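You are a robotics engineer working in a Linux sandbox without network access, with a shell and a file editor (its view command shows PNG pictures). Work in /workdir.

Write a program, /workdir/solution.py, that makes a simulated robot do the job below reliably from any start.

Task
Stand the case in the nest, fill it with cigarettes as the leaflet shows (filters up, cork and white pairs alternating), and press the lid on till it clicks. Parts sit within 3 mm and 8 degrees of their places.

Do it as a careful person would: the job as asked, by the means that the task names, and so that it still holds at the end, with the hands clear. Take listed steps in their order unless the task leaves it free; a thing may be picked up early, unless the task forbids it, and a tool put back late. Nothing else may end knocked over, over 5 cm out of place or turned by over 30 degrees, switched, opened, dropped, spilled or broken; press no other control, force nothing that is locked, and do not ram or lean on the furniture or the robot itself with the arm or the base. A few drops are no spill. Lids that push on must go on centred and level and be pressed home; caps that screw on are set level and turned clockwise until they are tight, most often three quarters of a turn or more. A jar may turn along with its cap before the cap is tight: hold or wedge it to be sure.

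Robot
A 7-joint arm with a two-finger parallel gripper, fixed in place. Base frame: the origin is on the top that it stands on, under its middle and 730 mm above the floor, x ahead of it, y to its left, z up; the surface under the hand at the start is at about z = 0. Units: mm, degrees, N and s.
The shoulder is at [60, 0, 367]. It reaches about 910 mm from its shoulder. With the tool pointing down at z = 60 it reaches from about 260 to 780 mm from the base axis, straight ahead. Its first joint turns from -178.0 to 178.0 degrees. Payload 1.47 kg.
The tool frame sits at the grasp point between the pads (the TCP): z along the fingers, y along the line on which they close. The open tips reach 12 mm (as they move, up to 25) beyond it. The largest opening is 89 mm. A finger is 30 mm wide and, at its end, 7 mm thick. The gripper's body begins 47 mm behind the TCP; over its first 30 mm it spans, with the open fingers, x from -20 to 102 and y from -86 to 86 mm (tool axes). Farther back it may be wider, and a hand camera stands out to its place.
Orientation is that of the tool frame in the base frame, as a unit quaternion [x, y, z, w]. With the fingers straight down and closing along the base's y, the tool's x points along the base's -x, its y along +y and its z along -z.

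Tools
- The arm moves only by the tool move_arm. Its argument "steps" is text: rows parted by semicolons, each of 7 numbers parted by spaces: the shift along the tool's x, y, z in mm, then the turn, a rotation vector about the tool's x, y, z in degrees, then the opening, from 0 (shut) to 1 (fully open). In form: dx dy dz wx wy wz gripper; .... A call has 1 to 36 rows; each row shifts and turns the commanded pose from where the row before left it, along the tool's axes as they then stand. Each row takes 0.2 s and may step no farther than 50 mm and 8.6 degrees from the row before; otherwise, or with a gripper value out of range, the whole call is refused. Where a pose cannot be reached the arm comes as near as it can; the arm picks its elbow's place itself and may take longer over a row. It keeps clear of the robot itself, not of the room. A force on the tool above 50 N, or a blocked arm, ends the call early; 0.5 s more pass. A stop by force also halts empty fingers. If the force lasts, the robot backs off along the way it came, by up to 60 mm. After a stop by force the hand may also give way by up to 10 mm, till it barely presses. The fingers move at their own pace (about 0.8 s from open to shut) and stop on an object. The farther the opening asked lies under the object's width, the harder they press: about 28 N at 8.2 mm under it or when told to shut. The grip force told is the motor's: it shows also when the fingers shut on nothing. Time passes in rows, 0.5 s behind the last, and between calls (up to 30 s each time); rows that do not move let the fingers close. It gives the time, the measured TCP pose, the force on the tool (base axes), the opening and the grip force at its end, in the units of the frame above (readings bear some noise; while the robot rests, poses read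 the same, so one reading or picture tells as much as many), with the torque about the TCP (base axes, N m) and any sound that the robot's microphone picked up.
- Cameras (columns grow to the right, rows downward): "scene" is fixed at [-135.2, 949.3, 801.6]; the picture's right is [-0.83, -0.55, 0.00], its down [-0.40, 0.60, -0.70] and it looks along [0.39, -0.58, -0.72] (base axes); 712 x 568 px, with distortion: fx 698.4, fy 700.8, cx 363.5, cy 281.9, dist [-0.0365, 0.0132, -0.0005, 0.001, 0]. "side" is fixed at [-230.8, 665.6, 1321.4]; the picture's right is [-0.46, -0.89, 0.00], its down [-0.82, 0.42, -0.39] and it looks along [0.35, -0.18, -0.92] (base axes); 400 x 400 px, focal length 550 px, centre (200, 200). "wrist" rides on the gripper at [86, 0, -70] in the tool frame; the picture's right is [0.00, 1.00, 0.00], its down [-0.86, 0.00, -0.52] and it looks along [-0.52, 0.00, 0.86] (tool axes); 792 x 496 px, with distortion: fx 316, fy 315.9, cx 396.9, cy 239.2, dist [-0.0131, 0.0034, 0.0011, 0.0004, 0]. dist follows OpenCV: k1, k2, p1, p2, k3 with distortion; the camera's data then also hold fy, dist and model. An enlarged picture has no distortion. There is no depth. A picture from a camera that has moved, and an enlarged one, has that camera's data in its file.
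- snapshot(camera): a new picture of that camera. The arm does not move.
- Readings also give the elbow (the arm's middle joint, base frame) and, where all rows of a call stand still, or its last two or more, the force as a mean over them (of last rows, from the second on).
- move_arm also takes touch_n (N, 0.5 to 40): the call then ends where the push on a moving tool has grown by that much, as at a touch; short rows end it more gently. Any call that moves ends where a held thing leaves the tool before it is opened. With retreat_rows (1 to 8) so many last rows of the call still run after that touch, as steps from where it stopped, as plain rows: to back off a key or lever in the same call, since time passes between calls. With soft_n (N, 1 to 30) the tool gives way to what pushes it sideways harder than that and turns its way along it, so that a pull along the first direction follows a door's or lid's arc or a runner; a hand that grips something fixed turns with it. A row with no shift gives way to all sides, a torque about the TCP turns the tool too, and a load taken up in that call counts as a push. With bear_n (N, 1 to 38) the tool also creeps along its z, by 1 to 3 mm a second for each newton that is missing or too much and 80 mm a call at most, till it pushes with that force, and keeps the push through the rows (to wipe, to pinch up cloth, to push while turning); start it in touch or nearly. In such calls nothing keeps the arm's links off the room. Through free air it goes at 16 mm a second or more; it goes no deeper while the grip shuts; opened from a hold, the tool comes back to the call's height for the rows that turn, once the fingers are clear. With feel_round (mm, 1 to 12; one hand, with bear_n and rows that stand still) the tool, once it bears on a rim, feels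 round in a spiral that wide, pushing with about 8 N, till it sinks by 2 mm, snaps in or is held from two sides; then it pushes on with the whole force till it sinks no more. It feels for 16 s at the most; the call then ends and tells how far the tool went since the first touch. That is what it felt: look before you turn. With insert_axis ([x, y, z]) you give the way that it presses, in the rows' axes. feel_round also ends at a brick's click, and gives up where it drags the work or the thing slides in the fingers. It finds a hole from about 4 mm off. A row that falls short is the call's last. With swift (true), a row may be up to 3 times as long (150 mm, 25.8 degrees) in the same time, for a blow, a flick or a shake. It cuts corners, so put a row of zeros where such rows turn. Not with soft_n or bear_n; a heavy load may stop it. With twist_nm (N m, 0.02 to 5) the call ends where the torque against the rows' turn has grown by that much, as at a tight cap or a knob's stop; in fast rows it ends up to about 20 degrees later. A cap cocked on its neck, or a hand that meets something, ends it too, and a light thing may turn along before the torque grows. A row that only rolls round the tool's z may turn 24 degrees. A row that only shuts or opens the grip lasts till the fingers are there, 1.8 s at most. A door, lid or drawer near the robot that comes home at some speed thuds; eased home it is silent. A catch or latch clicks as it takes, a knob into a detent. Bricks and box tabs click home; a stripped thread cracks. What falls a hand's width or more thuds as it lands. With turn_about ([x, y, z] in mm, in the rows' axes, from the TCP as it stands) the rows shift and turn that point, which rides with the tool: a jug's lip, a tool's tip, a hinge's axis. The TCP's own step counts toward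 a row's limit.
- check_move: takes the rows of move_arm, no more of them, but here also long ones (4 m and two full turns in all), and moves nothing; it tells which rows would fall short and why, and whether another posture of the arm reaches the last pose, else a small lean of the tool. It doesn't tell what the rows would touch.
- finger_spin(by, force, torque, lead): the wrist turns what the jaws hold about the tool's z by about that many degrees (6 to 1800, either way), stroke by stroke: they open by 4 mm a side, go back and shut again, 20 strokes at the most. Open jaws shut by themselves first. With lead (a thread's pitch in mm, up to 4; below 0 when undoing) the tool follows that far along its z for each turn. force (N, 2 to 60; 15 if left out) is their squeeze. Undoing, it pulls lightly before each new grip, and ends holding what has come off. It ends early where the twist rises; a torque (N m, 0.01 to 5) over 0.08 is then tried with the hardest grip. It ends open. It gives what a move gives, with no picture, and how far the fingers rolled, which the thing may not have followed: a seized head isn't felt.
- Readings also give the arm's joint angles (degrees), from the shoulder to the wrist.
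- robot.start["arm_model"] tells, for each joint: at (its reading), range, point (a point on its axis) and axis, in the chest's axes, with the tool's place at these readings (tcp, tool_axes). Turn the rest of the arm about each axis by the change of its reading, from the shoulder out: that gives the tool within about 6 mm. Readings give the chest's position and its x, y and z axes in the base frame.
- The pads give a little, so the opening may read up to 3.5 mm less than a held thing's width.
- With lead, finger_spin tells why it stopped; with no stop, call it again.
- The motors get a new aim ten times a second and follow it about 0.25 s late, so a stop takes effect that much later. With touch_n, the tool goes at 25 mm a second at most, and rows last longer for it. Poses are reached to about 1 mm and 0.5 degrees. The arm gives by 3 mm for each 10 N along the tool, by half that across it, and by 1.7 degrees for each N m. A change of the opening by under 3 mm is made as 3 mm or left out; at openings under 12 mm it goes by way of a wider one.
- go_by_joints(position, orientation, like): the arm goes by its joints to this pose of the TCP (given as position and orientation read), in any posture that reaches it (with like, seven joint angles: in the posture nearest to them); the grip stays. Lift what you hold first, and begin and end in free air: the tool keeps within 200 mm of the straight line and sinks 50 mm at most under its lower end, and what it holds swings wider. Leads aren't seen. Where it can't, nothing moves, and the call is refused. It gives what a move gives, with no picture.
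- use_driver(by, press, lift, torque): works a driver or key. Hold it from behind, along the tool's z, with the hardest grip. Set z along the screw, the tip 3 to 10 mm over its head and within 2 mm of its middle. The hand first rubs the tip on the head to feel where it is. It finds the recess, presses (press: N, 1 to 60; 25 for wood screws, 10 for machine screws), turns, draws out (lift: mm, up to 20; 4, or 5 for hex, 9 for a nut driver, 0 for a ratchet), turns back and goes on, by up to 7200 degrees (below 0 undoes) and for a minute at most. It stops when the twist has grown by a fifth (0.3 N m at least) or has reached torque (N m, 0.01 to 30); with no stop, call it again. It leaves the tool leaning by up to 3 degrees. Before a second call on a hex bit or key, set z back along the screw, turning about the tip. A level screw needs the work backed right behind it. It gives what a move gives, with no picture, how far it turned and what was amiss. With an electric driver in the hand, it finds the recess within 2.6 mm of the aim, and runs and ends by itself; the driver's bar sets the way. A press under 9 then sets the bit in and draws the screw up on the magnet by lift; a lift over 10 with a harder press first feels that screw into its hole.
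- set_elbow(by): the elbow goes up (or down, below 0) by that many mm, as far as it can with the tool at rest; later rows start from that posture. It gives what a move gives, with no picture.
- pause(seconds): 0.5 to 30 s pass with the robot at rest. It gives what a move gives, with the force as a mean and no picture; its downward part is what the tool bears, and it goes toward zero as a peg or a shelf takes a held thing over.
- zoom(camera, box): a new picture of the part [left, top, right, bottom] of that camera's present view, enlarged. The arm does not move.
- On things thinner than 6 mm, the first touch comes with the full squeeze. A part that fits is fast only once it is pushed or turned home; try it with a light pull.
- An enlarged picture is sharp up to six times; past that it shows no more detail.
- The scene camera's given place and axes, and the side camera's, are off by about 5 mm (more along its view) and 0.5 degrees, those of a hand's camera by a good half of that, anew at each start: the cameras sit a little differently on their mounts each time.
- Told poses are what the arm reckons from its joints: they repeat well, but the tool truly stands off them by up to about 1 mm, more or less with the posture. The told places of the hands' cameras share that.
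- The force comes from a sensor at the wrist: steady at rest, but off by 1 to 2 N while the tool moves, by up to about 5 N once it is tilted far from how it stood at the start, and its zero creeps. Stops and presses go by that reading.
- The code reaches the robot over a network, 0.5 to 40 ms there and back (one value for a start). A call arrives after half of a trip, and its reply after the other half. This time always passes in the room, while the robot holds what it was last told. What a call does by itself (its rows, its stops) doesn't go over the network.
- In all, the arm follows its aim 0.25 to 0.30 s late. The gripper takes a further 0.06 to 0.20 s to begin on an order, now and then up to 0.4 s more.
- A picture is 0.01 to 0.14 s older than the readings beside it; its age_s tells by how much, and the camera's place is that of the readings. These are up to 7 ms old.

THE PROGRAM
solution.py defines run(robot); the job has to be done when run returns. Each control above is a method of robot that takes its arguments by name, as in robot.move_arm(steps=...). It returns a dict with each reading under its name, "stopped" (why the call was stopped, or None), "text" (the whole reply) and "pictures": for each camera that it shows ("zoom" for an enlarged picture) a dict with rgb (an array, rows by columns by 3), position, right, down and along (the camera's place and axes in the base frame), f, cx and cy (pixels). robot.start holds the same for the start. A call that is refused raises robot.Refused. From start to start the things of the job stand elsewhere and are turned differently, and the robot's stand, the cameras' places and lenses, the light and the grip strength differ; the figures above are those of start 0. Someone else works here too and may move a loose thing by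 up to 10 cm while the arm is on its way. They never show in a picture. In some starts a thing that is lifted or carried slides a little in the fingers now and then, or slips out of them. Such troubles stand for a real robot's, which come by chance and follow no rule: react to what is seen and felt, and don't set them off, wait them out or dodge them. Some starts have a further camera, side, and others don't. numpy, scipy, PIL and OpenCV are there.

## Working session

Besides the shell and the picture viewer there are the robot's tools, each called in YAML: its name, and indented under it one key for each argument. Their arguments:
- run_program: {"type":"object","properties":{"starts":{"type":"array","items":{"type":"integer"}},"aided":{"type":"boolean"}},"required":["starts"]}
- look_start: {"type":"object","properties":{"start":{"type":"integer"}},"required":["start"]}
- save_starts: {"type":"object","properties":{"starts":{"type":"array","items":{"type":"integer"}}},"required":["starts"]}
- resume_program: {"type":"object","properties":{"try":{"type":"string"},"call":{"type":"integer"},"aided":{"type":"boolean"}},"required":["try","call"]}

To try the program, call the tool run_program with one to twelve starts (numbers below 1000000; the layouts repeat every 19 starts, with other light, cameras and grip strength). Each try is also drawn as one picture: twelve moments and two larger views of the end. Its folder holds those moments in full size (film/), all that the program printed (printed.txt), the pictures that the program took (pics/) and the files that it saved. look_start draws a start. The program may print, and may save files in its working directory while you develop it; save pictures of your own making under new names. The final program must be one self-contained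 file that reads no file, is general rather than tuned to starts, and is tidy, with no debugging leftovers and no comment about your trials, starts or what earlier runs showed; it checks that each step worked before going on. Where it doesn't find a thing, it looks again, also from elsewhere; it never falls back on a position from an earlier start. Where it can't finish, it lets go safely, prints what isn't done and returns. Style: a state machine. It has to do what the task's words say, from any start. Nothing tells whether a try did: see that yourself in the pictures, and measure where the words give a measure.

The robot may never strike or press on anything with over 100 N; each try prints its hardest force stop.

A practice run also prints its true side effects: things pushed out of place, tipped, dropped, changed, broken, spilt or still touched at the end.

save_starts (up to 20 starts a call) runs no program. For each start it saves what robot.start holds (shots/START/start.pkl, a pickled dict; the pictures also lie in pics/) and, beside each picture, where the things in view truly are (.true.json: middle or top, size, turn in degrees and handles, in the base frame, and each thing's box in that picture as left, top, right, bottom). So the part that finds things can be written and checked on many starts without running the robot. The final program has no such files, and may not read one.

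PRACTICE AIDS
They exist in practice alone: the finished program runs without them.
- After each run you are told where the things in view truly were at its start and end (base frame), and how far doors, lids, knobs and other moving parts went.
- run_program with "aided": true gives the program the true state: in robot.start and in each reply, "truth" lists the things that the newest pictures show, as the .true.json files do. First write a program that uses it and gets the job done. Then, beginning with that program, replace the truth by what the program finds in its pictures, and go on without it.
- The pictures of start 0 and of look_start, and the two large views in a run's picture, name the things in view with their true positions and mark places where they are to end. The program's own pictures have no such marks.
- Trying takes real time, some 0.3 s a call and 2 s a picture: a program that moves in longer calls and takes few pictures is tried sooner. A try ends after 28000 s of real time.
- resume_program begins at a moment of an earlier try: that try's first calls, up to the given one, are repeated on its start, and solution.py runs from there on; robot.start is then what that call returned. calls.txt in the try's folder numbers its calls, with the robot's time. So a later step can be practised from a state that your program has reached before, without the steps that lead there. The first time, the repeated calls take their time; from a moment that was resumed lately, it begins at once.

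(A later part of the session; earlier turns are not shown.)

run_program:
  starts: [64011,64526,65041,65556,66071,66586,67101,67616,68131,68646]
  aided: true

```text
start 64011: the program ran to its end; ended at 575 s after 362 calls; force stops 0; side effects: none; picture: runs/042_start64011/film.png
truly, at the start (base frame, mm): packing nest middle [264.0, 480.0, 18.0], turned -153.0 degrees; cigarette case middle [237.0, 216.0, 47.0], turned -38.0 degrees; cork-tipped cigarette middle [225.0, 730.0, 61.0], turned 90.0 degrees; cork-tipped cigarette middle [225.0, 675.0, 61.0], turned 90.0 degrees; cork-tipped cigarette middle [225.0, 620.0, 61.0], turned 90.0 degrees; cork-tipped cigarette middle [305.0, 730.0, 61.0], turned 90.0 degrees; cork-tipped cigarette middle [305.0, 675.0, 61.0], turned 90.0 degrees; cork-tipped cigarette middle [305.0, 620.0, 61.0], turned 90.0 degrees; white-tipped cigarette middle [305.0, 275.0, 61.0], turned 90.0 degrees; white-tipped cigarette middle [305.0, 225.0, 61.0], turned 90.0 degrees; white-tipped cigarette middle [305.0, 175.0, 61.0], turned 90.0 degrees; white-tipped cigarette middle [305.0, 125.0, 61.0], turned 90.0 degrees; case lid middle [380.0, 94.0, 18.0], turned -85.0 degrees; case leaflet middle [534.0, 347.0, 133.0], turned -88.0 degrees; white tip stand middle [265.0, 200.0, 23.0], turned -90.0 degrees; cork tip stand middle [265.0, 675.0, 23.0], turned -90.0 degrees
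truly, at the end (base frame, mm): packing nest middle [264.0, 480.0, 18.0], turned -153.0 degrees; cigarette case middle [265.0, 480.0, 50.0], turned 27.0 degrees; cork-tipped cigarette middle [245.0, 463.0, 68.0], turned 87.0 degrees; cork-tipped cigarette middle [268.0, 474.0, 68.0], turned 87.0 degrees; cork-tipped cigarette middle [290.0, 485.0, 68.0], turned 87.0 degrees; cork-tipped cigarette middle [240.0, 474.0, 68.0], turned 87.0 degrees; cork-tipped cigarette middle [262.0, 485.0, 68.0], turned 87.0 degrees; cork-tipped cigarette middle [284.0, 496.0, 68.0], turned 86.0 degrees; white-tipped cigarette middle [251.0, 480.0, 68.0], turned 117.0 degrees; white-tipped cigarette middle [257.0, 469.0, 68.0], turned 73.0 degrees; white-tipped cigarette middle [274.0, 491.0, 68.0], turned 132.0 degrees; white-tipped cigarette middle [278.0, 479.0, 68.0], turned 132.0 degrees; case lid middle [265.0, 480.0, 98.0], turned -153.0 degrees; case leaflet middle [534.0, 347.0, 133.0], turned -88.0 degrees; cork tip stand middle [264.0, 675.0, 23.0], turned -90.0 degrees; white tip stand middle [265.0, 200.0, 23.0], turned -90.0 degrees
fetch: the thing slipped out of the fingers
fetch: the fingers missed the lid
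Done: the case is filled and shut.
calls 363 cpu 99 mem 250

start 64526: the program ran to its end; ended at 521 s after 329 calls; force stops 0; side effects: none; picture: runs/042_start64526/film.png
truly, at the start (base frame, mm): packing nest middle [456.0, 121.0, 18.0], turned -79.0 degrees; cigarette case middle [279.0, -61.0, 47.0], turned -157.0 degrees; cork-tipped cigarette middle [675.0, 357.0, 61.0], turned 45.0 degrees; cork-tipped cigarette middle [636.0, 318.0, 61.0], turned 45.0 degrees; cork-tipped cigarette middle [597.0, 279.0, 61.0], turned 45.0 degrees; cork-tipped cigarette middle [732.0, 301.0, 61.0], turned 45.0 degrees; cork-tipped cigarette middle [693.0, 262.0, 61.0], turned 45.0 degrees; cork-tipped cigarette middle [654.0, 223.0, 61.0], turned 45.0 degrees; white-tipped cigarette middle [410.0, -21.0, 61.0], turned 45.0 degrees; white-tipped cigarette middle [375.0, -57.0, 61.0], turned 45.0 degrees; white-tipped cigarette middle [339.0, -92.0, 61.0], turned 45.0 degrees; white-tipped cigarette middle [304.0, -127.0, 61.0], turned 45.0 degrees; case lid middle [396.0, -136.0, 24.0], turned 19.0 degrees; white tip stand middle [329.0, -46.0, 23.0], turned -135.0 degrees; case leaflet middle [705.0, -70.0, 133.0], turned -132.0 degrees; filter flannel middle [228.0, -302.0, 20.0], its own corners [[216.0, -297.0, 1.0], [112.0, -309.0, 10.0], [132.0, -331.0, 41.0], [358.0, -346.0, 1.0]], 26% lying open
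truly, at the end (base frame, mm): packing nest middle [456.0, 121.0, 18.0], turned -79.0 degrees; cigarette case middle [456.0, 121.0, 50.0], turned 101.0 degrees; cork-tipped cigarette middle [445.0, 145.0, 68.0], turned 44.0 degrees; cork-tipped cigarette middle [454.0, 94.0, 68.0], turned 27.0 degrees; white-tipped cigarette middle [460.0, 135.0, 68.0], turned 56.0 degrees; white-tipped cigarette middle [448.0, 132.0, 68.0], turned 71.0 degrees; white-tipped cigarette middle [464.0, 110.0, 68.0], turned 72.0 degrees; white-tipped cigarette middle [452.0, 107.0, 68.0], turned 106.0 degrees; case lid middle [456.0, 121.0, 98.0], turned -78.0 degrees; white tip stand middle [329.0, -46.0, 23.0], turned -135.0 degrees; case leaflet middle [705.0, -70.0, 133.0], turned -132.0 degrees; cork tip stand middle [665.0, 290.0, 23.0], turned -135.0 degrees
fetch: the thing slipped out of the fingers
fetch: the thing slipped out of the fingers
Done: the case is filled and shut.
calls 330 cpu 88 mem 264

start 65041: the program ran to its end; ended at 600 s after 373 calls; force stops 0; side effects: none; picture: runs/042_start65041/film.png
truly, at the start (base frame, mm): packing nest middle [216.0, 423.0, 18.0], turned 44.0 degrees; cigarette case middle [190.0, 193.0, 47.0], turned -56.0 degrees; cork-tipped cigarette middle [225.0, 730.0, 61.0], turned 90.0 degrees; cork-tipped cigarette middle [225.0, 675.0, 61.0], turned 90.0 degrees; cork-tipped cigarette middle [225.0, 620.0, 61.0], turned 90.0 degrees; cork-tipped cigarette middle [305.0, 730.0, 61.0], turned 90.0 degrees; cork-tipped cigarette middle [305.0, 675.0, 61.0], turned 90.0 degrees; cork-tipped cigarette middle [305.0, 620.0, 61.0], turned 90.0 degrees; white-tipped cigarette middle [305.0, 275.0,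 61.0], turned 90.0 degrees; white-tipped cigarette middle [305.0, 225.0, 61.0], turned 90.0 degrees; white-tipped cigarette middle [305.0, 175.0, 61.0], turned 90.0 degrees; white-tipped cigarette middle [305.0, 125.0, 61.0], turned 90.0 degrees; case lid middle [342.0, 76.0, 24.0], turned -163.0 degrees; white tip stand middle [265.0, 200.0, 23.0], turned -90.0 degrees; filter flannel middle [375.0, -53.0, 20.0], its own corners [[363.0, -58.0, 1.0], [298.0, -140.0, 10.0], [328.0, -141.0, 41.0], [498.0, 9.0, 1.0]], 26% lying open; case leaflet middle [545.0, 387.0, 133.0], turned -87.0 degrees
truly, at the end (base frame, mm): packing nest middle [216.0, 423.0, 18.0], turned 44.0 degrees; cigarette case middle [216.0, 423.0, 50.0], turned 45.0 degrees; cork-tipped cigarette middle [239.0, 436.0, 68.0], turned 90.0 degrees; cork-tipped cigarette middle [220.0, 419.0, 68.0], turned 90.0 degrees; cork-tipped cigarette middle [203.0, 400.0, 68.0], turned 90.0 degrees; cork-tipped cigarette middle [230.0, 445.0, 68.0], turned 90.0 degrees; cork-tipped cigarette middle [212.0, 427.0, 68.0], turned 90.0 degrees; cork-tipped cigarette middle [195.0, 410.0, 68.0], turned 90.0 degrees; white-tipped cigarette middle [221.0, 436.0, 68.0], turned 123.0 degrees; white-tipped cigarette middle [229.0, 427.0, 68.0], turned 120.0 degrees; white-tipped cigarette middle [204.0, 419.0, 68.0], turned 135.0 degrees; white-tipped cigarette middle [212.0, 410.0, 68.0], turned 134.0 degrees; case lid middle [216.0, 423.0, 98.0], turned 45.0 degrees; white tip stand middle [265.0, 200.0, 23.0], turned -90.0 degrees; case leaflet middle [545.0, 387.0, 133.0], turned -87.0 degrees; cork tip stand middle [264.0, 675.0, 23.0], turned -90.0 degrees
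deliver: the thing slipped out of the fingers
fetch: the thing slipped out of the fingers
Done: the case is filled and shut.
calls 374 cpu 98 mem 246

start 65556: the program ran to its end; ended at 778 s after 487 calls; force stops 0; side effects: none; picture: runs/042_start65556/film.png
truly, at the start (base frame, mm): packing nest middle [555.0, 98.0, 18.0], turned -125.0 degrees; cigarette case middle [506.0, -9.0, 23.0], turned 121.0 degrees; cork-tipped cigarette middle [683.0, 354.0, 61.0], turned 40.0 degrees; cork-tipped cigarette middle [641.0, 318.0, 61.0], turned 40.0 degrees; cork-tipped cigarette middle [599.0, 283.0, 61.0], turned 40.0 degrees; cork-tipped cigarette middle [734.0, 293.0, 61.0], turned 40.0 degrees; cork-tipped cigarette middle [692.0, 257.0, 61.0], turned 40.0 degrees; cork-tipped cigarette middle [650.0, 222.0, 61.0], turned 40.0 degrees; white-tipped cigarette middle [420.0, -44.0, 61.0], turned 37.0 degrees; white-tipped cigarette middle [380.0, -73.0, 61.0], turned 37.0 degrees; white-tipped cigarette middle [340.0, -103.0, 61.0], turned 37.0 degrees; white-tipped cigarette middle [299.0, -133.0, 61.0], turned 37.0 degrees; case lid middle [368.0, -162.0, 24.0], turned 76.0 degrees; cork tip stand middle [667.0, 288.0, 23.0], turned -140.0 degrees
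truly, at the end (base frame, mm): packing nest middle [555.0, 98.0, 18.0], turned -125.0 degrees; cigarette case middle [555.0, 97.0, 50.0], turned 55.0 degrees; cork-tipped cigarette middle [564.0, 121.0, 68.0], turned 27.0 degrees; cork-tipped cigarette middle [550.0, 101.0, 68.0], turned -13.0 degrees; cork-tipped cigarette middle [534.0, 80.0, 68.0], turned 25.0 degrees; cork-tipped cigarette middle [575.0, 114.0, 68.0], turned 25.0 degrees; cork-tipped cigarette middle [560.0, 93.0, 68.0], turned 25.0 degrees; cork-tipped cigarette middle [545.0, 72.0, 68.0], turned 25.0 degrees; white-tipped cigarette middle [420.0, -44.0, 61.0], turned 36.0 degrees; white-tipped cigarette middle [429.0, 220.0, 4.0], turned 121.0 degrees; white-tipped cigarette middle [553.0, 83.0, 68.0], turned 69.0 degrees; white-tipped cigarette middle [542.0, 91.0, 68.0], turned 83.0 degrees; case lid middle [368.0, -162.0, 24.0], turned 76.0 degrees; cork tip stand middle [666.0, 288.0, 23.0], turned -140.0 degrees; white tip stand middle [336.0, -56.0, 23.0], turned -144.0 degrees; case leaflet middle [709.0, -51.0, 133.0], turned -133.0 degrees
deliver: the thing slipped out of the fingers
deliver: the thing slipped out of the fingers
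deliver: the thing slipped out of the fingers
Not done: 2 of the cells have no cigarette of their kind; the lid has not clicked home
calls 488 cpu 124 mem 253

start 66071: the program ran to its end; ended at 718 s after 459 calls; force stops 0; side effects: none; picture: runs/042_start66071/film.png
truly, at the start (base frame, mm): packing nest middle [483.0, 139.0, 18.0], turned -62.0 degrees; cigarette case middle [485.0, -108.0, 18.0], turned 72.0 degrees; cork-tipped cigarette middle [673.0, 349.0, 61.0], turned 44.0 degrees; cork-tipped cigarette middle [633.0, 310.0, 61.0], turned 44.0 degrees; cork-tipped cigarette middle [593.0, 272.0, 61.0], turned 44.0 degrees; cork-tipped cigarette middle [728.0, 291.0, 61.0], turned 44.0 degrees; cork-tipped cigarette middle [689.0, 253.0, 61.0], turned 44.0 degrees; cork-tipped cigarette middle [649.0, 215.0, 61.0], turned 44.0 degrees; white-tipped cigarette middle [406.0, -37.0, 61.0], turned 48.0 degrees; white-tipped cigarette middle [372.0, -74.0, 61.0], turned 48.0 degrees; white-tipped cigarette middle [339.0, -111.0, 61.0], turned 48.0 degrees; white-tipped cigarette middle [305.0, -148.0, 61.0], turned 48.0 degrees; case lid middle [392.0, 30.0, 27.0], turned -102.0 degrees; case leaflet middle [734.0, -43.0, 133.0], turned -135.0 degrees; white tip stand middle [326.0, -66.0, 23.0], turned -132.0 degrees; cork tip stand middle [661.0, 282.0, 23.0], turned -136.0 degrees
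truly, at the end (base frame, mm): packing nest middle [480.0, 204.0, 18.0], turned -61.0 degrees; cigarette case middle [481.0, 204.0, 50.0], turned 119.0 degrees; cork-tipped cigarette middle [463.0, 222.0, 68.0], turned 44.0 degrees; cork-tipped cigarette middle [475.0, 200.0, 68.0], turned 44.0 degrees; cork-tipped cigarette middle [487.0, 178.0, 68.0], turned 44.0 degrees; cork-tipped cigarette middle [474.0, 228.0, 68.0], turned 44.0 degrees; cork-tipped cigarette middle [487.0, 206.0, 68.0], turned 44.0 degrees; cork-tipped cigarette middle [498.0, 184.0, 68.0], turned 58.0 degrees; white-tipped cigarette middle [481.0, 217.0, 68.0], turned 89.0 degrees; white-tipped cigarette middle [470.0, 212.0, 68.0], turned 102.0 degrees; white-tipped cigarette middle [493.0, 196.0, 68.0], turned 128.0 degrees; white-tipped cigarette middle [481.0, 190.0, 68.0], turned 104.0 degrees; case lid middle [481.0, 204.0, 98.0], turned -62.0 degrees; cork tip stand middle [661.0, 281.0, 23.0], turned -136.0 degrees; case leaflet middle [734.0, -43.0, 133.0], turned -135.0 degrees; white tip stand middle [325.0, -66.0, 23.0], turned -132.0 degrees
fetch: the thing slipped out of the fingers
deliver: the case does not go in
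fetch: the thing slipped out of the fingers
deliver: the thing slipped out of the fingers
Done: the case is filled and shut.
calls 460 cpu 112 mem 268

start 66586: the program ran to its end; ended at 550 s after 353 calls; force stops 0; side effects: none; picture: runs/042_start66586/film.png
truly, at the start (base frame, mm): packing nest middle [521.0, 146.0, 18.0], turned 45.0 degrees; cigarette case middle [432.0, -18.0, 36.0], turned 47.0 degrees; cork-tipped cigarette middle [658.0, 394.0, 61.0], turned 38.0 degrees; cork-tipped cigarette middle [614.0, 360.0, 61.0], turned 38.0 degrees; cork-tipped cigarette middle [571.0, 327.0, 61.0], turned 38.0 degrees; cork-tipped cigarette middle [707.0, 331.0, 61.0], turned 38.0 degrees; cork-tipped cigarette middle [663.0, 297.0, 61.0], turned 38.0 degrees; cork-tipped cigarette middle [620.0, 263.0, 61.0], turned 38.0 degrees; white-tipped cigarette middle [406.0, 45.0, 61.0], turned 41.0 degrees; white-tipped cigarette middle [369.0, 12.0, 61.0], turned 41.0 degrees; white-tipped cigarette middle [331.0, -21.0, 61.0], turned 41.0 degrees; white-tipped cigarette middle [294.0, -54.0, 61.0], turned 41.0 degrees; case lid middle [314.0, 141.0, 26.0], turned 130.0 degrees; white tip stand middle [324.0, 25.0, 23.0], turned -139.0 degrees
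truly, at the end (base frame, mm): packing nest middle [521.0, 146.0, 18.0], turned 45.0 degrees; cigarette case middle [521.0, 145.0, 50.0], turned 45.0 degrees; cork-tipped cigarette middle [498.0, 132.0, 68.0], turned 14.0 degrees; cork-tipped cigarette middle [516.0, 149.0, 68.0], turned 38.0 degrees; cork-tipped cigarette middle [534.0, 167.0, 68.0], turned -10.0 degrees; cork-tipped cigarette middle [508.0, 123.0, 68.0], turned 31.0 degrees; cork-tipped cigarette middle [525.0, 141.0, 68.0], turned 31.0 degrees; cork-tipped cigarette middle [543.0, 159.0, 68.0], turned 31.0 degrees; white-tipped cigarette middle [516.0, 132.0, 68.0], turned 45.0 degrees; white-tipped cigarette middle [507.0, 141.0, 68.0], turned 61.0 degrees; white-tipped cigarette middle [534.0, 151.0, 68.0], turned 60.0 degrees; white-tipped cigarette middle [525.0, 159.0, 68.0], turned 75.0 degrees; case lid middle [521.0, 145.0, 98.0], turned 45.0 degrees; case leaflet middle [671.0, -9.0, 133.0], turned -135.0 degrees; cork tip stand middle [639.0, 329.0, 23.0], turned -142.0 degrees; white tip stand middle [324.0, 25.0, 23.0], turned -139.0 degrees
fetch: the thing slipped out of the fingers
fetch: the thing slipped out of the fingers
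deliver: the thing slipped out of the fingers
Done: the case is filled and shut.
calls 354 cpu 91 mem 248

start 67101: the program ran to its end; ended at 616 s after 370 calls; force stops 0; side effects: none; picture: runs/042_start67101/film.png
truly, at the start (base frame, mm): packing nest middle [468.0, -265.0, 18.0], turned 59.0 degrees; cigarette case middle [168.0, -358.0, 18.0], turned -35.0 degrees; cork-tipped cigarette middle [780.0, -175.0, 61.0], turned 0.0 degrees; cork-tipped cigarette middle [725.0, -175.0, 61.0], turned 0.0 degrees; cork-tipped cigarette middle [670.0, -175.0, 61.0], turned 0.0 degrees; cork-tipped cigarette middle [780.0, -255.0, 61.0], turned 0.0 degrees; cork-tipped cigarette middle [725.0, -255.0, 61.0], turned 0.0 degrees; cork-tipped cigarette middle [670.0, -255.0, 61.0], turned 0.0 degrees; white-tipped cigarette middle [320.0, -255.0, 61.0], turned -2.0 degrees; white-tipped cigarette middle [270.0, -253.0, 61.0], turned -2.0 degrees; white-tipped cigarette middle [220.0, -252.0, 61.0], turned -2.0 degrees; white-tipped cigarette middle [170.0, -250.0, 61.0], turned -2.0 degrees; case lid middle [310.0, -316.0, 24.0], turned 165.0 degrees; white tip stand middle [246.0, -213.0, 23.0], turned 178.0 degrees; cork tip stand middle [725.0, -215.0, 23.0], turned 180.0 degrees
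truly, at the end (base frame, mm): packing nest middle [468.0, -265.0, 18.0], turned 59.0 degrees; cigarette case middle [468.0, -265.0, 50.0], turned -121.0 degrees; cork-tipped cigarette middle [450.0, -283.0, 68.0], turned -17.0 degrees; cork-tipped cigarette middle [463.0, -262.0, 68.0], turned -17.0 degrees; cork-tipped cigarette middle [476.0, -241.0, 68.0], turned 39.0 degrees; cork-tipped cigarette middle [461.0, -290.0, 68.0], turned -16.0 degrees; cork-tipped cigarette middle [473.0, -268.0, 68.0], turned -16.0 degrees; cork-tipped cigarette middle [487.0, -247.0, 68.0], turned -121.0 degrees; white-tipped cigarette middle [467.0, -279.0, 68.0], turned 14.0 degrees; white-tipped cigarette middle [456.0, -272.0, 68.0], turned 13.0 degrees; white-tipped cigarette middle [480.0, -258.0, 68.0], turned 29.0 degrees; white-tipped cigarette middle [469.0, -251.0, 68.0], turned 28.0 degrees; case lid middle [468.0, -266.0, 99.0], turned 59.0 degrees; case leaflet middle [512.0, -499.0, 133.0], turned 177.0 degrees; white tip stand middle [246.0, -212.0, 23.0], turned 178.0 degrees; cork tip stand middle [725.0, -215.0, 23.0], turned -180.0 degrees
fetch: the thing slipped out of the fingers
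fetch: the thing slipped out of the fingers
deliver: the thing slipped out of the fingers
Done: the case is filled and shut.
calls 371 cpu 99 mem 252

start 67616: the program ran to its end; ended at 623 s after 395 calls; force stops 0; side effects: none; picture: runs/042_start67616/film.png
truly, at the start (base frame, mm): packing nest middle [315.0, 407.0, 18.0], turned 54.0 degrees; cigarette case middle [372.0, 188.0, 43.0], turned 161.0 degrees; cork-tipped cigarette middle [225.0, 730.0, 61.0], turned 90.0 degrees; cork-tipped cigarette middle [225.0, 675.0, 61.0], turned 90.0 degrees; cork-tipped cigarette middle [225.0, 620.0, 61.0], turned 90.0 degrees; cork-tipped cigarette middle [305.0, 730.0, 61.0], turned 90.0 degrees; cork-tipped cigarette middle [305.0, 675.0, 61.0], turned 90.0 degrees; cork-tipped cigarette middle [305.0, 620.0, 61.0], turned 90.0 degrees; white-tipped cigarette middle [305.0, 275.0, 61.0], turned 90.0 degrees; white-tipped cigarette middle [305.0, 225.0, 61.0], turned 90.0 degrees; white-tipped cigarette middle [305.0, 175.0, 61.0], turned 90.0 degrees; white-tipped cigarette middle [305.0, 125.0, 61.0], turned 90.0 degrees; case lid middle [240.0, 252.0, 29.0], turned 149.0 degrees; white tip stand middle [265.0, 200.0, 23.0], turned -90.0 degrees; case leaflet middle [559.0, 463.0, 133.0], turned -92.0 degrees; cork tip stand middle [265.0, 675.0, 23.0], turned -90.0 degrees
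truly, at the end (base frame, mm): packing nest middle [315.0, 407.0, 18.0], turned 54.0 degrees; cigarette case middle [316.0, 407.0, 50.0], turned -126.0 degrees; cork-tipped cigarette middle [306.0, 384.0, 68.0], turned 69.0 degrees; cork-tipped cigarette middle [321.0, 403.0, 68.0], turned 69.0 degrees; cork-tipped cigarette middle [296.0, 390.0, 68.0], turned 69.0 degrees; cork-tipped cigarette middle [311.0, 410.0, 68.0], turned 69.0 degrees; case lid middle [316.0, 407.0, 98.0], turned 53.0 degrees; case leaflet middle [559.0, 463.0, 133.0], turned -92.0 degrees; white tip stand middle [265.0, 200.0, 23.0], turned -90.0 degrees; cork tip stand middle [266.0, 675.0, 23.0], turned -90.0 degrees
fetch: the thing slipped out of the fingers
deliver: the thing slipped out of the fingers
Done: the case is filled and shut.
calls 396 cpu 104 mem 249

start 68131: the program ran to its end; ended at 905 s after 561 calls; force stops 0; side effects: none; picture: runs/042_start68131/film.png
truly, at the start (base frame, mm): packing nest middle [516.0, 153.0, 18.0], turned -6.0 degrees; cigarette case middle [335.0, -203.0, 42.0], turned 109.0 degrees; cork-tipped cigarette middle [675.0, 357.0, 61.0], turned 45.0 degrees; cork-tipped cigarette middle [636.0, 318.0, 61.0], turned 45.0 degrees; cork-tipped cigarette middle [597.0, 279.0, 61.0], turned 45.0 degrees; cork-tipped cigarette middle [732.0, 301.0, 61.0], turned 45.0 degrees; cork-tipped cigarette middle [693.0, 262.0, 61.0], turned 45.0 degrees; cork-tipped cigarette middle [654.0, 223.0, 61.0], turned 45.0 degrees; white-tipped cigarette middle [410.0, -21.0, 61.0], turned 45.0 degrees; white-tipped cigarette middle [375.0, -56.0, 61.0], turned 45.0 degrees; white-tipped cigarette middle [339.0, -92.0, 61.0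], turned 45.0 degrees; white-tipped cigarette middle [304.0, -127.0, 61.0], turned 45.0 degrees; case lid middle [478.0, -60.0, 24.0], turned -13.0 degrees; cork tip stand middle [665.0, 290.0, 23.0], turned -135.0 degrees
truly, at the end (base frame, mm): packing nest middle [516.0, 153.0, 18.0], turned -6.0 degrees; cigarette case middle [517.0, 153.0, 50.0], turned 174.0 degrees; cork-tipped cigarette middle [541.0, 145.0, 68.0], turned 39.0 degrees; cork-tipped cigarette middle [516.0, 146.0, 68.0], turned 39.0 degrees; cork-tipped cigarette middle [490.0, 150.0, 68.0], turned 39.0 degrees; cork-tipped cigarette middle [542.0, 157.0, 68.0], turned 38.0 degrees; cork-tipped cigarette middle [517.0, 160.0, 68.0], turned 47.0 degrees; case lid middle [517.0, 153.0, 98.0], turned -6.0 degrees; case leaflet middle [744.0, -32.0, 133.0], turned -133.0 degrees; cork tip stand middle [664.0, 290.0, 23.0], turned -135.0 degrees; white tip stand middle [329.0, -46.0, 23.0], turned -135.0 degrees
deliver: the thing slipped out of the fingers
deliver: the case does not go in
deliver: the thing slipped out of the fingers
shove: the white cigarette cannot be taken
fetch: the thing slipped out of the fingers
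fetch: the fingers missed the white cigarette
deliver: the thing slipped out of the fingers
Done: the case is filled and shut.
calls 562 cpu 159 mem 266

start 68646: the program ran to its end; ended at 649 s after 394 calls; force stops 0; side effects: none; picture: runs/042_start68646/film.png
truly, at the start (base frame, mm): packing nest middle [336.0, 385.0, 18.0], turned 115.0 degrees; cigarette case middle [169.0, 716.0, 42.0], turned 161.0 degrees; cork-tipped cigarette middle [325.0, 120.0, 61.0], turned -90.0 degrees; cork-tipped cigarette middle [325.0, 175.0, 61.0], turned -90.0 degrees; cork-tipped cigarette middle [325.0, 230.0, 61.0], turned -90.0 degrees; cork-tipped cigarette middle [245.0, 120.0, 61.0], turned -90.0 degrees; cork-tipped cigarette middle [245.0, 175.0, 61.0], turned -90.0 degrees; cork-tipped cigarette middle [245.0, 230.0, 61.0], turned -90.0 degrees; white-tipped cigarette middle [244.0, 602.0, 61.0], turned -90.0 degrees; white-tipped cigarette middle [244.0, 652.0, 61.0], turned -90.0 degrees; white-tipped cigarette middle [245.0, 702.0, 61.0], turned -90.0 degrees; white-tipped cigarette middle [245.0, 752.0, 61.0], turned -90.0 degrees; case lid middle [385.0, 699.0, 25.0], turned -136.0 degrees; cork tip stand middle [285.0, 175.0, 23.0], turned 90.0 degrees; muslin middle [287.0, -40.0, 22.0], its own corners [[280.0, -76.0, 1.0], [187.0, -72.0, 20.0], [351.0, -40.0, 42.0], [421.0, -56.0, 5.0]], 20% lying open
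truly, at the end (base frame, mm): packing nest middle [336.0, 385.0, 18.0], turned 115.0 degrees; cigarette case middle [336.0, 385.0, 50.0], turned -65.0 degrees; cork-tipped cigarette middle [331.0, 382.0, 68.0], turned -64.0 degrees; cork-tipped cigarette middle [320.0, 404.0, 68.0], turned -66.0 degrees; cork-tipped cigarette middle [331.0, 410.0, 68.0], turned -79.0 degrees; cork-tipped cigarette middle [341.0, 359.0, 68.0], turned -62.0 degrees; cork-tipped cigarette middle [353.0, 365.0, 68.0], turned -79.0 degrees; cork-tipped cigarette middle [342.0, 387.0, 68.0], turned -78.0 degrees; white-tipped cigarette middle [326.0, 394.0, 68.0], turned -109.0 degrees; white-tipped cigarette middle [337.0, 399.0, 68.0], turned -108.0 degrees; case lid middle [336.0, 385.0, 98.0], turned -64.0 degrees; cork tip stand middle [285.0, 174.0, 23.0], turned 90.0 degrees; case leaflet middle [20.0, 521.0, 133.0], turned 90.0 degrees; white tip stand middle [285.0, 677.0, 23.0], turned 89.0 degrees
deliver: the thing slipped out of the fingers
fetch: the case is not where it was seen
deliver: the thing slipped out of the fingers
Done: the case is filled and shut.
calls 395 cpu 113 mem 256
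```

```bash
cd /workdir/dev && awk -F'[][]' '$2>=49 && $2<=135' ../runs/042_start66071/log.txt | grep -v "scene nest" | cut -c1-175 | head -70
```

```text
[51] identify case [ 485.5 -108.2   18.2] tilt 89.7 moved [-1.8  0.6  0. ] 1.6deg q0.78 m0.91 err [ 0.5 -0.2  0.2] tilt 90
[51] choose case 2 NONE 0.3s
[51] choose case 36 NONE 0.2s
[51] choose case 36 w72/88 skew 0 lean 15/15 head -17/-33 to [ 429.8 -240.4   18.1] 0.2s
[53] confirm case [ 484.3 -107.4   17.4] tilt 89.9 moved [-1.2  0.7 -0.8] 0.3deg q0.81 m0.96 err [-0.7  0.6 -0.6] tilt 90
[56] grip True 12.4 71.2
[57]   REPLY move_arm DELIBERATE DROP [473.2, -103.7, 86.3] | None [-0.1, -0.1, 0.9] 67.7
[58] PRINT fetch: the thing slipped out of the fingers
[63] identify case [ 482.2 -109.6   18.5] tilt 88.7 moved [-1.1 -2.6  0.9] 3.5deg q0.81 m0.94 err [ 0.2 -0.6  0.5] tilt 90
[63] choose case 2 NONE 0.2s
[63] choose case 36 NONE 0.2s
[63] choose case 36 w72/88 skew 0 lean 16/15 head -21/42 to [393.1 296.1  18.1] 0.3s
[65] untwist [-14.3   9.   -0.5 139.6  -0.1  31.2 -17.2]
[67] confirm case [ 482.2 -108.3   18.7] tilt 90.2 moved [-0.   1.2  0.1] 1.6deg q0.83 m0.99 err [0.2 0.7 0.7] tilt 90
[70] grip True 13.0 71.2
[74]   held(1) case [420.5 318.8  58.1] tilt 89.8 moved [ 0.3 -0.5 -0. ] 0.3deg q0.95 m0.86 err [ 0.5 -0.2  1.1] tilt 90
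[76]   REPLY move_arm stopped in row 14: touch [411.4, 313.2, 37.6] | None [0.0, -0.6, 1.6] 71.2
[77] lowered case [392.8 295.9  18.7] [-0.2 -0.5  1.5]
[83] identify case [420.5 319.3  18.1] tilt 90.0 moved [ 0.8 -0.5 -0.5] 0.3deg q0.74 m0.93 err [ 1.5 -0.7  0.1] tilt 90
[83] choose case 2 NONE 0.4s
[83] choose case 36 w72/88 skew 0 lean 22/68 head 41/120 to [360. 380.   0.] 0.5s
[85] untwist [ 38.3  16.4   1.7 128.8  -0.7  34.7 -46.3]
[87] confirm case [420.7 319.9  19. ] tilt 90.0 moved [0.3 0.5 0.8] 0.2deg q0.91 m0.92 err [ 1.7 -0.1  1. ] tilt 90
[90] grip True 12.3 71.2
[94]   held(1) case [360.4 379.7  75.8] tilt 0.2 moved [ 0.1 -0.3 -0.4] 0.5deg q0.98 m0.53 err [ 0.4 -1.3  0.8] tilt 0
[96]   REPLY move_arm stopped in row 15: touch [369.1, 364.7, 38.4] | None [0.3, -1.2, 2.2] 71.2
[97] lowered case [360.  380.7   0.4] [ 0.5 -1.1  1.9]
[103] identify case [359.5 380.5  36.5] tilt 0.2 moved [-0.5 -0.3  0. ] 0.3deg q0.88 m0.68 err [ 0.5 -0.5  0.5] tilt 0
[103] choose case 2 w72/88 skew 0 lean 0/0 head 120/28 to [484.1 139.   14.1] 0.1s
[105] confirm case [359.6 380.9  37.2] tilt 0.3 moved [0.1 0.4 0.7] 0.1deg q0.95 m0.82 err [ 0.6 -0.1  1.2] tilt 0
[108] grip True 12.4 71.2
[112]   target nest [477.8 136.6  18.6] tilt 0.0 moved [-6.3 -2.4  0.6] 2.2deg q0.02 m0.21 err [ -2.2 -67.4   0.6] tilt 0
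[113]   held(2) case [484.5 137.9 108.3] tilt 0.2 moved [ 1.  -0.7  0.2] 0.4deg q0.65 m0.41 err [ 0.5 -1.1  1.3] tilt 0
[116]   target nest [477.7 140.   18.6] tilt 0.0 moved [-6.4  1.   0.6] 2.1deg q0.17 m0.26 err [ -2.3 -64.    0.6] tilt 0
[117]   held(2) case [483.7 138.9  82.2] tilt 0.0 moved [-0.1  0.3  0.1] 0.2deg q0.72 m0.43 err [ 0.7 -1.1  1.2] tilt 0
[119]   REPLY move_arm stopped in row 8: touch [483.2, 139.2, 90.2] | None [-0.2, 0.1, 1.4] 71.2
[123]   target nest [483.3 138.9  18. ] tilt 0.0 moved [-0.8 -0.   0. ] 0.3deg q0.15 m0.11 err [  3.3 -65.1   0. ] tilt 0
[124]   held(2) case [483.8 139.   83.5] tilt 0.2 moved [-0.1  0.2  0.1] 0.1deg q0.72 m0.45 err [-0.2 -1.   1.5] tilt 0
[126]   REPLY move_arm stopped in row 9: touch [482.2, 138.7, 90.2] | None [-0.4, -0.2, 1.9] 71.2
[130]   target nest [478.  138.4  17.3] tilt 0.0 moved [-6.1 -0.6 -0.7] 2.1deg q0.14 m0.24 err [ -2.  -65.6  -0.7] tilt 0
[131]   held(2) case [484.2 139.   83.3] tilt 0.2 moved [-0.4 -0.2 -0.2] 0.2deg q0.73 m0.44 err [ 0.2 -0.   1.3] tilt 0
[133]   REPLY move_arm stopped in row 8: touch [485.6, 140.4, 90.4] | None [-0.2, -0.2, 1.5] 71.2
```

```bash
cd /workdir/dev && grep -n "nest" ../runs/042_start66071/log.txt | cut -c1-150 | head -36; python rp.py 042_start66071 "[48,112,113,116,117,124]" 3 500
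```

```text
2:[18] suggest nest [482. 140.  18.] [ 640. -198.   18.] 5.1s err [-1.1  0.6 -0. ] tilt 0
6:[30] calib nest [484.1 139.   18.1] tilt 0.0 moved [0. 0. 0.] 0.0deg q0.81 m0.79 err [  4.1 -65.    0.1] tilt 0
8:[31]   scene nest q0.48
45:[112]   target nest [477.8 136.6  18.6] tilt 0.0 moved [-6.3 -2.4  0.6] 2.2deg q0.02 m0.21 err [ -2.2 -67.4   0.6] tilt 0
46:[113]   scene nest q0.62
48:[116]   target nest [477.7 140.   18.6] tilt 0.0 moved [-6.4  1.   0.6] 2.1deg q0.17 m0.26 err [ -2.3 -64.    0.6] tilt 0
49:[117]   scene nest q0.62
52:[123]   target nest [483.3 138.9  18. ] tilt 0.0 moved [-0.8 -0.   0. ] 0.3deg q0.15 m0.11 err [  3.3 -65.1   0. ] tilt 0
53:[124]   scene nest q0.64
56:[130]   target nest [478.  138.4  17.3] tilt 0.0 moved [-6.1 -0.6 -0.7] 2.1deg q0.14 m0.24 err [ -2.  -65.6  -0.7] tilt 0
57:[131]   scene nest q0.64
60:[137]   target nest [477.2 140.9  18.9] tilt 0.0 moved [-6.9  1.9  0.9] 2.3deg q0.12 m0.24 err [ -2.8 -63.1   0.9] tilt 0
61:[138]   scene nest q0.62
64:[144]   target nest [483.6 138.6  18. ] tilt 0.0 moved [-0.5 -0.4  0. ] 0.1deg q0.16 m0.11 err [  3.6 -65.4   0. ] tilt 0
65:[145]   scene nest q0.64
69:[154] identify nest [480.7 203.8  17.8] tilt 0.0 moved [-3.4 64.8 -0.2] 0.9deg q0.95 m0.98 err [ 0.7 -0.2 -0.2] tilt 0
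70:[158] identify nest [480.6 203.5  17.8] tilt 0.0 moved [-0.1 -0.3 -0. ] 0.0deg q1.00 m0.98 err [ 0.6 -0.5 -0.2] tilt 0
71:[161]   target nest [480.3 203.4  18.1] tilt 0.0 moved [-0.2 -0.2  0.1] 0.1deg q0.98 m0.99 err [ 0.3 -0.6  0.1] tilt 0
72:[162]   scene nest q0.23
74:[165]   target nest [480.1 203.4  18.1] tilt 0.0 moved [-0.2  0.   0.1] 0.0deg q0.94 m1.00 err [ 0.1 -0.6  0.1] tilt 0
75:[166]   scene nest q0.25
```

View /tmp/m.jpg

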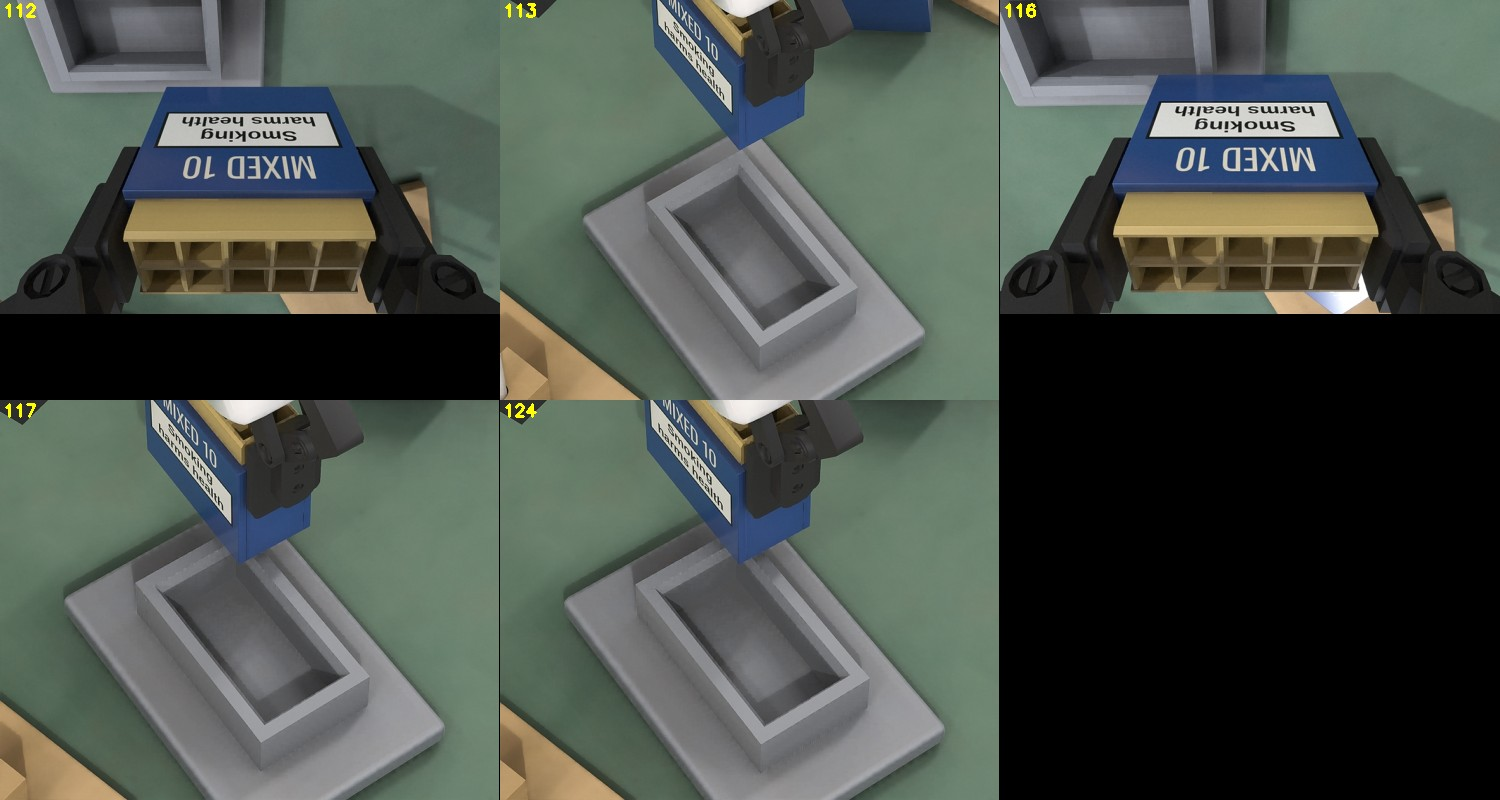

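```bash
cd /workdir/dev && cat sn.py; grep -n "^def fit_camera" -A26 p4_vision.py; grep -n "^def fit_edges" -A52 p4_vision.py
```

```text
"""load saved fits: snaps(run) -> list of (call, tag, args), truth(run,call)"""
import pickle,functools,cv2,numpy as np
from rp import folder,records
import lib
from lib import *
np.set_printoptions(linewidth=200,precision=1,suppress=True)
SH={s.name:s for s in (CASE,LID,NEST,*STANDS.values(),*CIGARETTES.values())}
@functools.lru_cache(2)
def recs(run): return records(run,decode=False)
def unpack(x,run,cams):
    if isinstance(x,list): return [unpack(y,run,cams) for y in x]
    if isinstance(x,tuple) and x and isinstance(x[0],str):
        if x[0]=='box': return Box(*x[1:])
        if x[0]=='shape': return SH[x[1]]
        p=dict(list(recs(run)[x[1]][2]['pictures'].values())[0]); p['rgb']=cv2.imdecode(p['rgb'],1)
        c=cams.setdefault(x[2],Camera()); c.offset,c.table=x[3],x[4]
        v=View(p,c,unpack(x[5],run,cams)); v.index,v.name=x[1],x[2]; return v
    return x
def snaps(run,want=lambda call,tag,name:True):
    with open(folder(run)+'/snaps.pkl','rb') as f:
        while True:
            try: call,tag,a=pickle.load(f)
            except EOFError: return
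            if want(call,tag,a[0][1]): yield call,tag,unpack(a,run,{})
def truth(run,call,shape):
    key={'case':'cigarette case','lid':'case lid','nest':'packing nest'}.get(shape.name,shape.name.replace(' stand',' tip stand').replace(' cig','-tipped cig'))
    for _,_,r in recs(run)[call::-1]:
        T=r.get('truth')
        if T is not None:
            c=[t for t in (T['things'] if isinstance(T,dict) else T) if t['name']==key and 'centre' in t]
            if c: return c
    return []
def err(run,call,shape,f):
    c=truth(run,call,shape)
    if not c: return np.full(3,np.nan),np.nan
    t=min(c,key=lambda t:np.linalg.norm(shape.centre(f)-t['centre'])); return shape.centre(f)-t['centre'],t['tilt']
def draw(v,items):
    im=v.rgb.copy(); im[~v.known]=im[~v.known]//2+np.uint8([40,0,40])
    for sh,fr in items:
        own,_=sh.outline(carry(inverse(fr),v.frame[:3,3]),False); P=carry(fr,own); ok=np.ones(len(P),bool)
        for b in sh.solids(fr): ok&=~b.hides(v.frame[:3,3],P,.8)
        for p in v.project(P[ok]):
            if abs(p).max()<3000: cv2.circle(im,tuple(int(c*16) for c in p),24,(255,0,0),-1,16,4)
    return im
523:def fit_camera(shape, place, views):
524-    """Fit a thing on the table and the offset of the views' camera together. Gives the pose and its share."""
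525-    camera, fits = views[0].camera, []
526-    for depth in (0, -6, 6):
527-        camera.offset = pose(place=(0, 0, depth))
528-        frame = search(shape, views, [place], 6, keep=1)[0][0]
529-        for hunt in (8, 4):
530-            frame, share = fit_edges(shape, frame, views, ON_THE_TABLE, hunt, camera=camera, wobble=WOBBLE / 2)
531-        fits.append((frame, share, camera.offset))
532-    frame, share, camera.offset = max(fits, key=lambda fit: fit[1])
533-    return frame, share
534-
535-
536-def identify(shape, guess, views, others, admits, seats=()):
537-    """The pose of a case, lid or nest near the guess that fits close views best, with its share of good edges.
538-
539-    admits tells whether a pose is possible at all."""
540-    doubt = FREE if isinstance(shape, Packet) else ON_THE_TABLE
541-    starts = [guess, *seats]
542-    for frame, _ in search(shape, views, [shape.centre(guess)[:2]], 7, shape.floors, keep=3):
543-        rest = max(shape.rests, key=lambda rest: abs(rest[2, :3] @ frame[2, :3]) + 0.1 * rest[2, 2] * frame[2, 2])
544-        flat = pose(turn_onto(frame[:3, :3] @ rest[2, :3] * np.sign(rest[2, :3] @ frame[2, :3]), UP) @ frame[:3, :3])
545-        flats = [shape.resting(flat, *shape.centre(frame)[:2], 0, floor) for floor in set(shape.floors)]
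546-        starts.append(frame)
547-        starts += [polish(shape, start, judge_of(shape, views), (3, 3, 0, 0, 0, 3), rounds=5)[0] for start in flats]
548-    starts = [fit_edges(shape, start, views, doubt, 5, others, wobble=WOBBLE)[0] for start in starts]
549-    fits = [fit_edges(shape, start, views, doubt, 2, others, wobble=WOBBLE) for start in starts]
440:def fit_edges(shape, frame, views, doubt, hunt, others=(), about=None, camera=None, wobble=0):
441-    """Fit a pose that is up to hunt mm off to the edges in the views.
442-
443-    doubt holds for shifts and turns of the frame about, by default upright at the shape's middle. With a camera,
444-    its offset is fitted too. Each view may be off by about wobble mm. Gives the pose and the share of the outline
445-    that lies on edges; that tends to a half where hardly any of the outline shows."""
446-    about = pose(place=shape.centre(frame)) if about is None else about
447-    prior, mount = inverse(about) @ frame, camera and camera.offset
448-    doubt = np.r_[doubt, camera.doubt if camera else FIXED, np.full(3 * len(views), wobble)].astype(float)
449-    moved = np.zeros(len(doubt))
450-
451-    def frames(step):
452-        common = nudged(about, step[:6]) @ prior
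453-        return [shifted(common, shift) for shift in step[12:].reshape(-1, 3)]
454-
455-    def errors(step):
456-        offsets = [nudged(mount, step[6:12]) if view.camera is camera else view.camera.offset for view in views]
457-        return np.concatenate([edge_errors(*seen) for seen in zip(frames(step), views, matches, offsets)])
458-
459-    rounds = (1, 0.8 + hunt / 4), (0.6, 0.8 + hunt / 6), (0.3, 0.8 + hunt / 12), (0, 0.8), (0, 0.55), (0, 0.45)
460-    for share, reach in rounds:
461-        matches = [match_edges(shape, guess, view, hunt * share, reach, others)
462-                   for guess, view in zip(frames(moved), views)]
463-        moved = least_squares(errors, doubt, reach * 0.45 + hunt * share * np.array([1, 0.2, 0]), moved)
464-        if camera:
465-            camera.offset = nudged(mount, moved[6:12])
466-    good, tried = (np.abs(errors(moved)) < 0.35).sum(), sum(count for *_, count in matches)
467-    return nudged(about, moved[:6]) @ prior, (good + max(0, 20 - tried) / 2) / max(20, tried)
468-
469-
470-def filter_end(frame, views, others):
471-    """From -1 to 1: whether the end of a cigarette's filter is white, as it has to be; 0 if no view shows it."""
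472-    spots = carry(frame, [UP * CIGARETTE_LENGTH + level(angle) * 1.2 for angle in range(0, 360, 45)])
473-    rays = [view.frame[:3, 3] - spots[0] for view in views]
474-    evidence = [view.sample("paper", view.project(spots)).mean() for view, ray in zip(views, rays)
475-                if ray @ frame[:3, 2] > 0.35 * np.linalg.norm(ray) and view.shows(spots, blinds=others).all()]
476-    return max(evidence, default=0)
477-
478-
479-def merit(shape, fit, views, others):
480-    """How good a fit is, which is a pose and its share of good edges: 3 at the most."""
481-    return 2 * fit[1] + match(shape, fit[0], views, others)
482-
483-
484-def open_merit(shape, fit, views, others):
485-    """The merit of a fit for a thing that is out of the fingers' shade, where a filter's end has to show white."""
486-    flaw = min(0, filter_end(fit[0], views, others)) if isinstance(shape, Cigarette) else 0
487-    return merit(shape, fit, views, others) + flaw
488-
489-
490-def refine(shape, frame, views, doubt, hunt, others, about=None, wobble=0):
491-    """Fit a pose to the edges: as it is, as the paints would have it, and from where edges beckon.
492-
```

```bash
cd /workdir/dev && ls; cat build.sh; wc -l p[0-9]*.py; ls ../runs | tail -15
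```

```text
bench49.pkl
build.sh
chk.py
devlib.py
e1.py
e10.py
e2.py
e3.py
e4.py
e5.py
e6.py
e7.py
e8.py
e9.py
ed.py
ld.py
lib.py
lib_old.py
log.txt
mont.py
mv.py
old
p1_geometry.py
p2_arm.py
p3_shapes.py
p4_vision.py
p5_bench.py
p6_planner.py
p7_eyes.py
p8_job.py
par.sh
rect.py
resnap.py
rp.py
slides.py
sn.py
st.py
t_anchor.py
t_anchor2.py
t_bump.py
t_cal.py
t_cal2.py
t_close.py
t_col.py
t_dims.py
t_e4e.py
t_end.py
t_fe.py
t_fe2.py
t_fe3.py
t_flip.py
t_fs.py
t_fs2.py
t_fs3.py
t_fs4.py
t_fs5.py
t_gf.py
t_h4.py
t_held.py
t_held2.py
t_held3.py
t_id.py
t_lg.py
t_lid.py
t_lid2.py
t_lid3.py
t_lid4.py
t_lid5.py
t_lid6.py
t_lying.py
t_marg.py
t_mask.py
t_plan.py
t_rim.py
t_sc.py
t_sq.py
t_st.py
t_st2.py
t_st3.py
t_stick.py
t_sug.py
t_sug2.py
t_sug3.py
t_survey.py
t_tc.py
t_util.py
t_w.py
v.py
v16
v2.py
v3.py
why.py
why2.py
why3.py
why4.py
why5.py
why6.py
why7.py
x_feel.py
x_grip.py
x_pm.py
xlib.py
z_dev.py
cd /workdir/dev; cat $(ls p[0-9]_*.py) > lib.py; cat lib.py z_dev.py > devlib.py
[ "$1" = dev ] && cp devlib.py ../solution.py
[ "$1" = final ] && cp lib.py ../solution.py
python -c "import devlib"
   183 p1_geometry.py
   208 p2_arm.py
   266 p3_shapes.py
   589 p4_vision.py
   247 p5_bench.py
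   265 p6_planner.py
   249 p7_eyes.py
   364 p8_job.py
  2371 total
041_start61213
041_start61727
041_start62241
041_start62755
041_start63269
042_start64011
042_start64526
042_start65041
042_start65556
042_start66071
042_start66586
042_start67101
042_start67616
042_start68131
042_start68646
```

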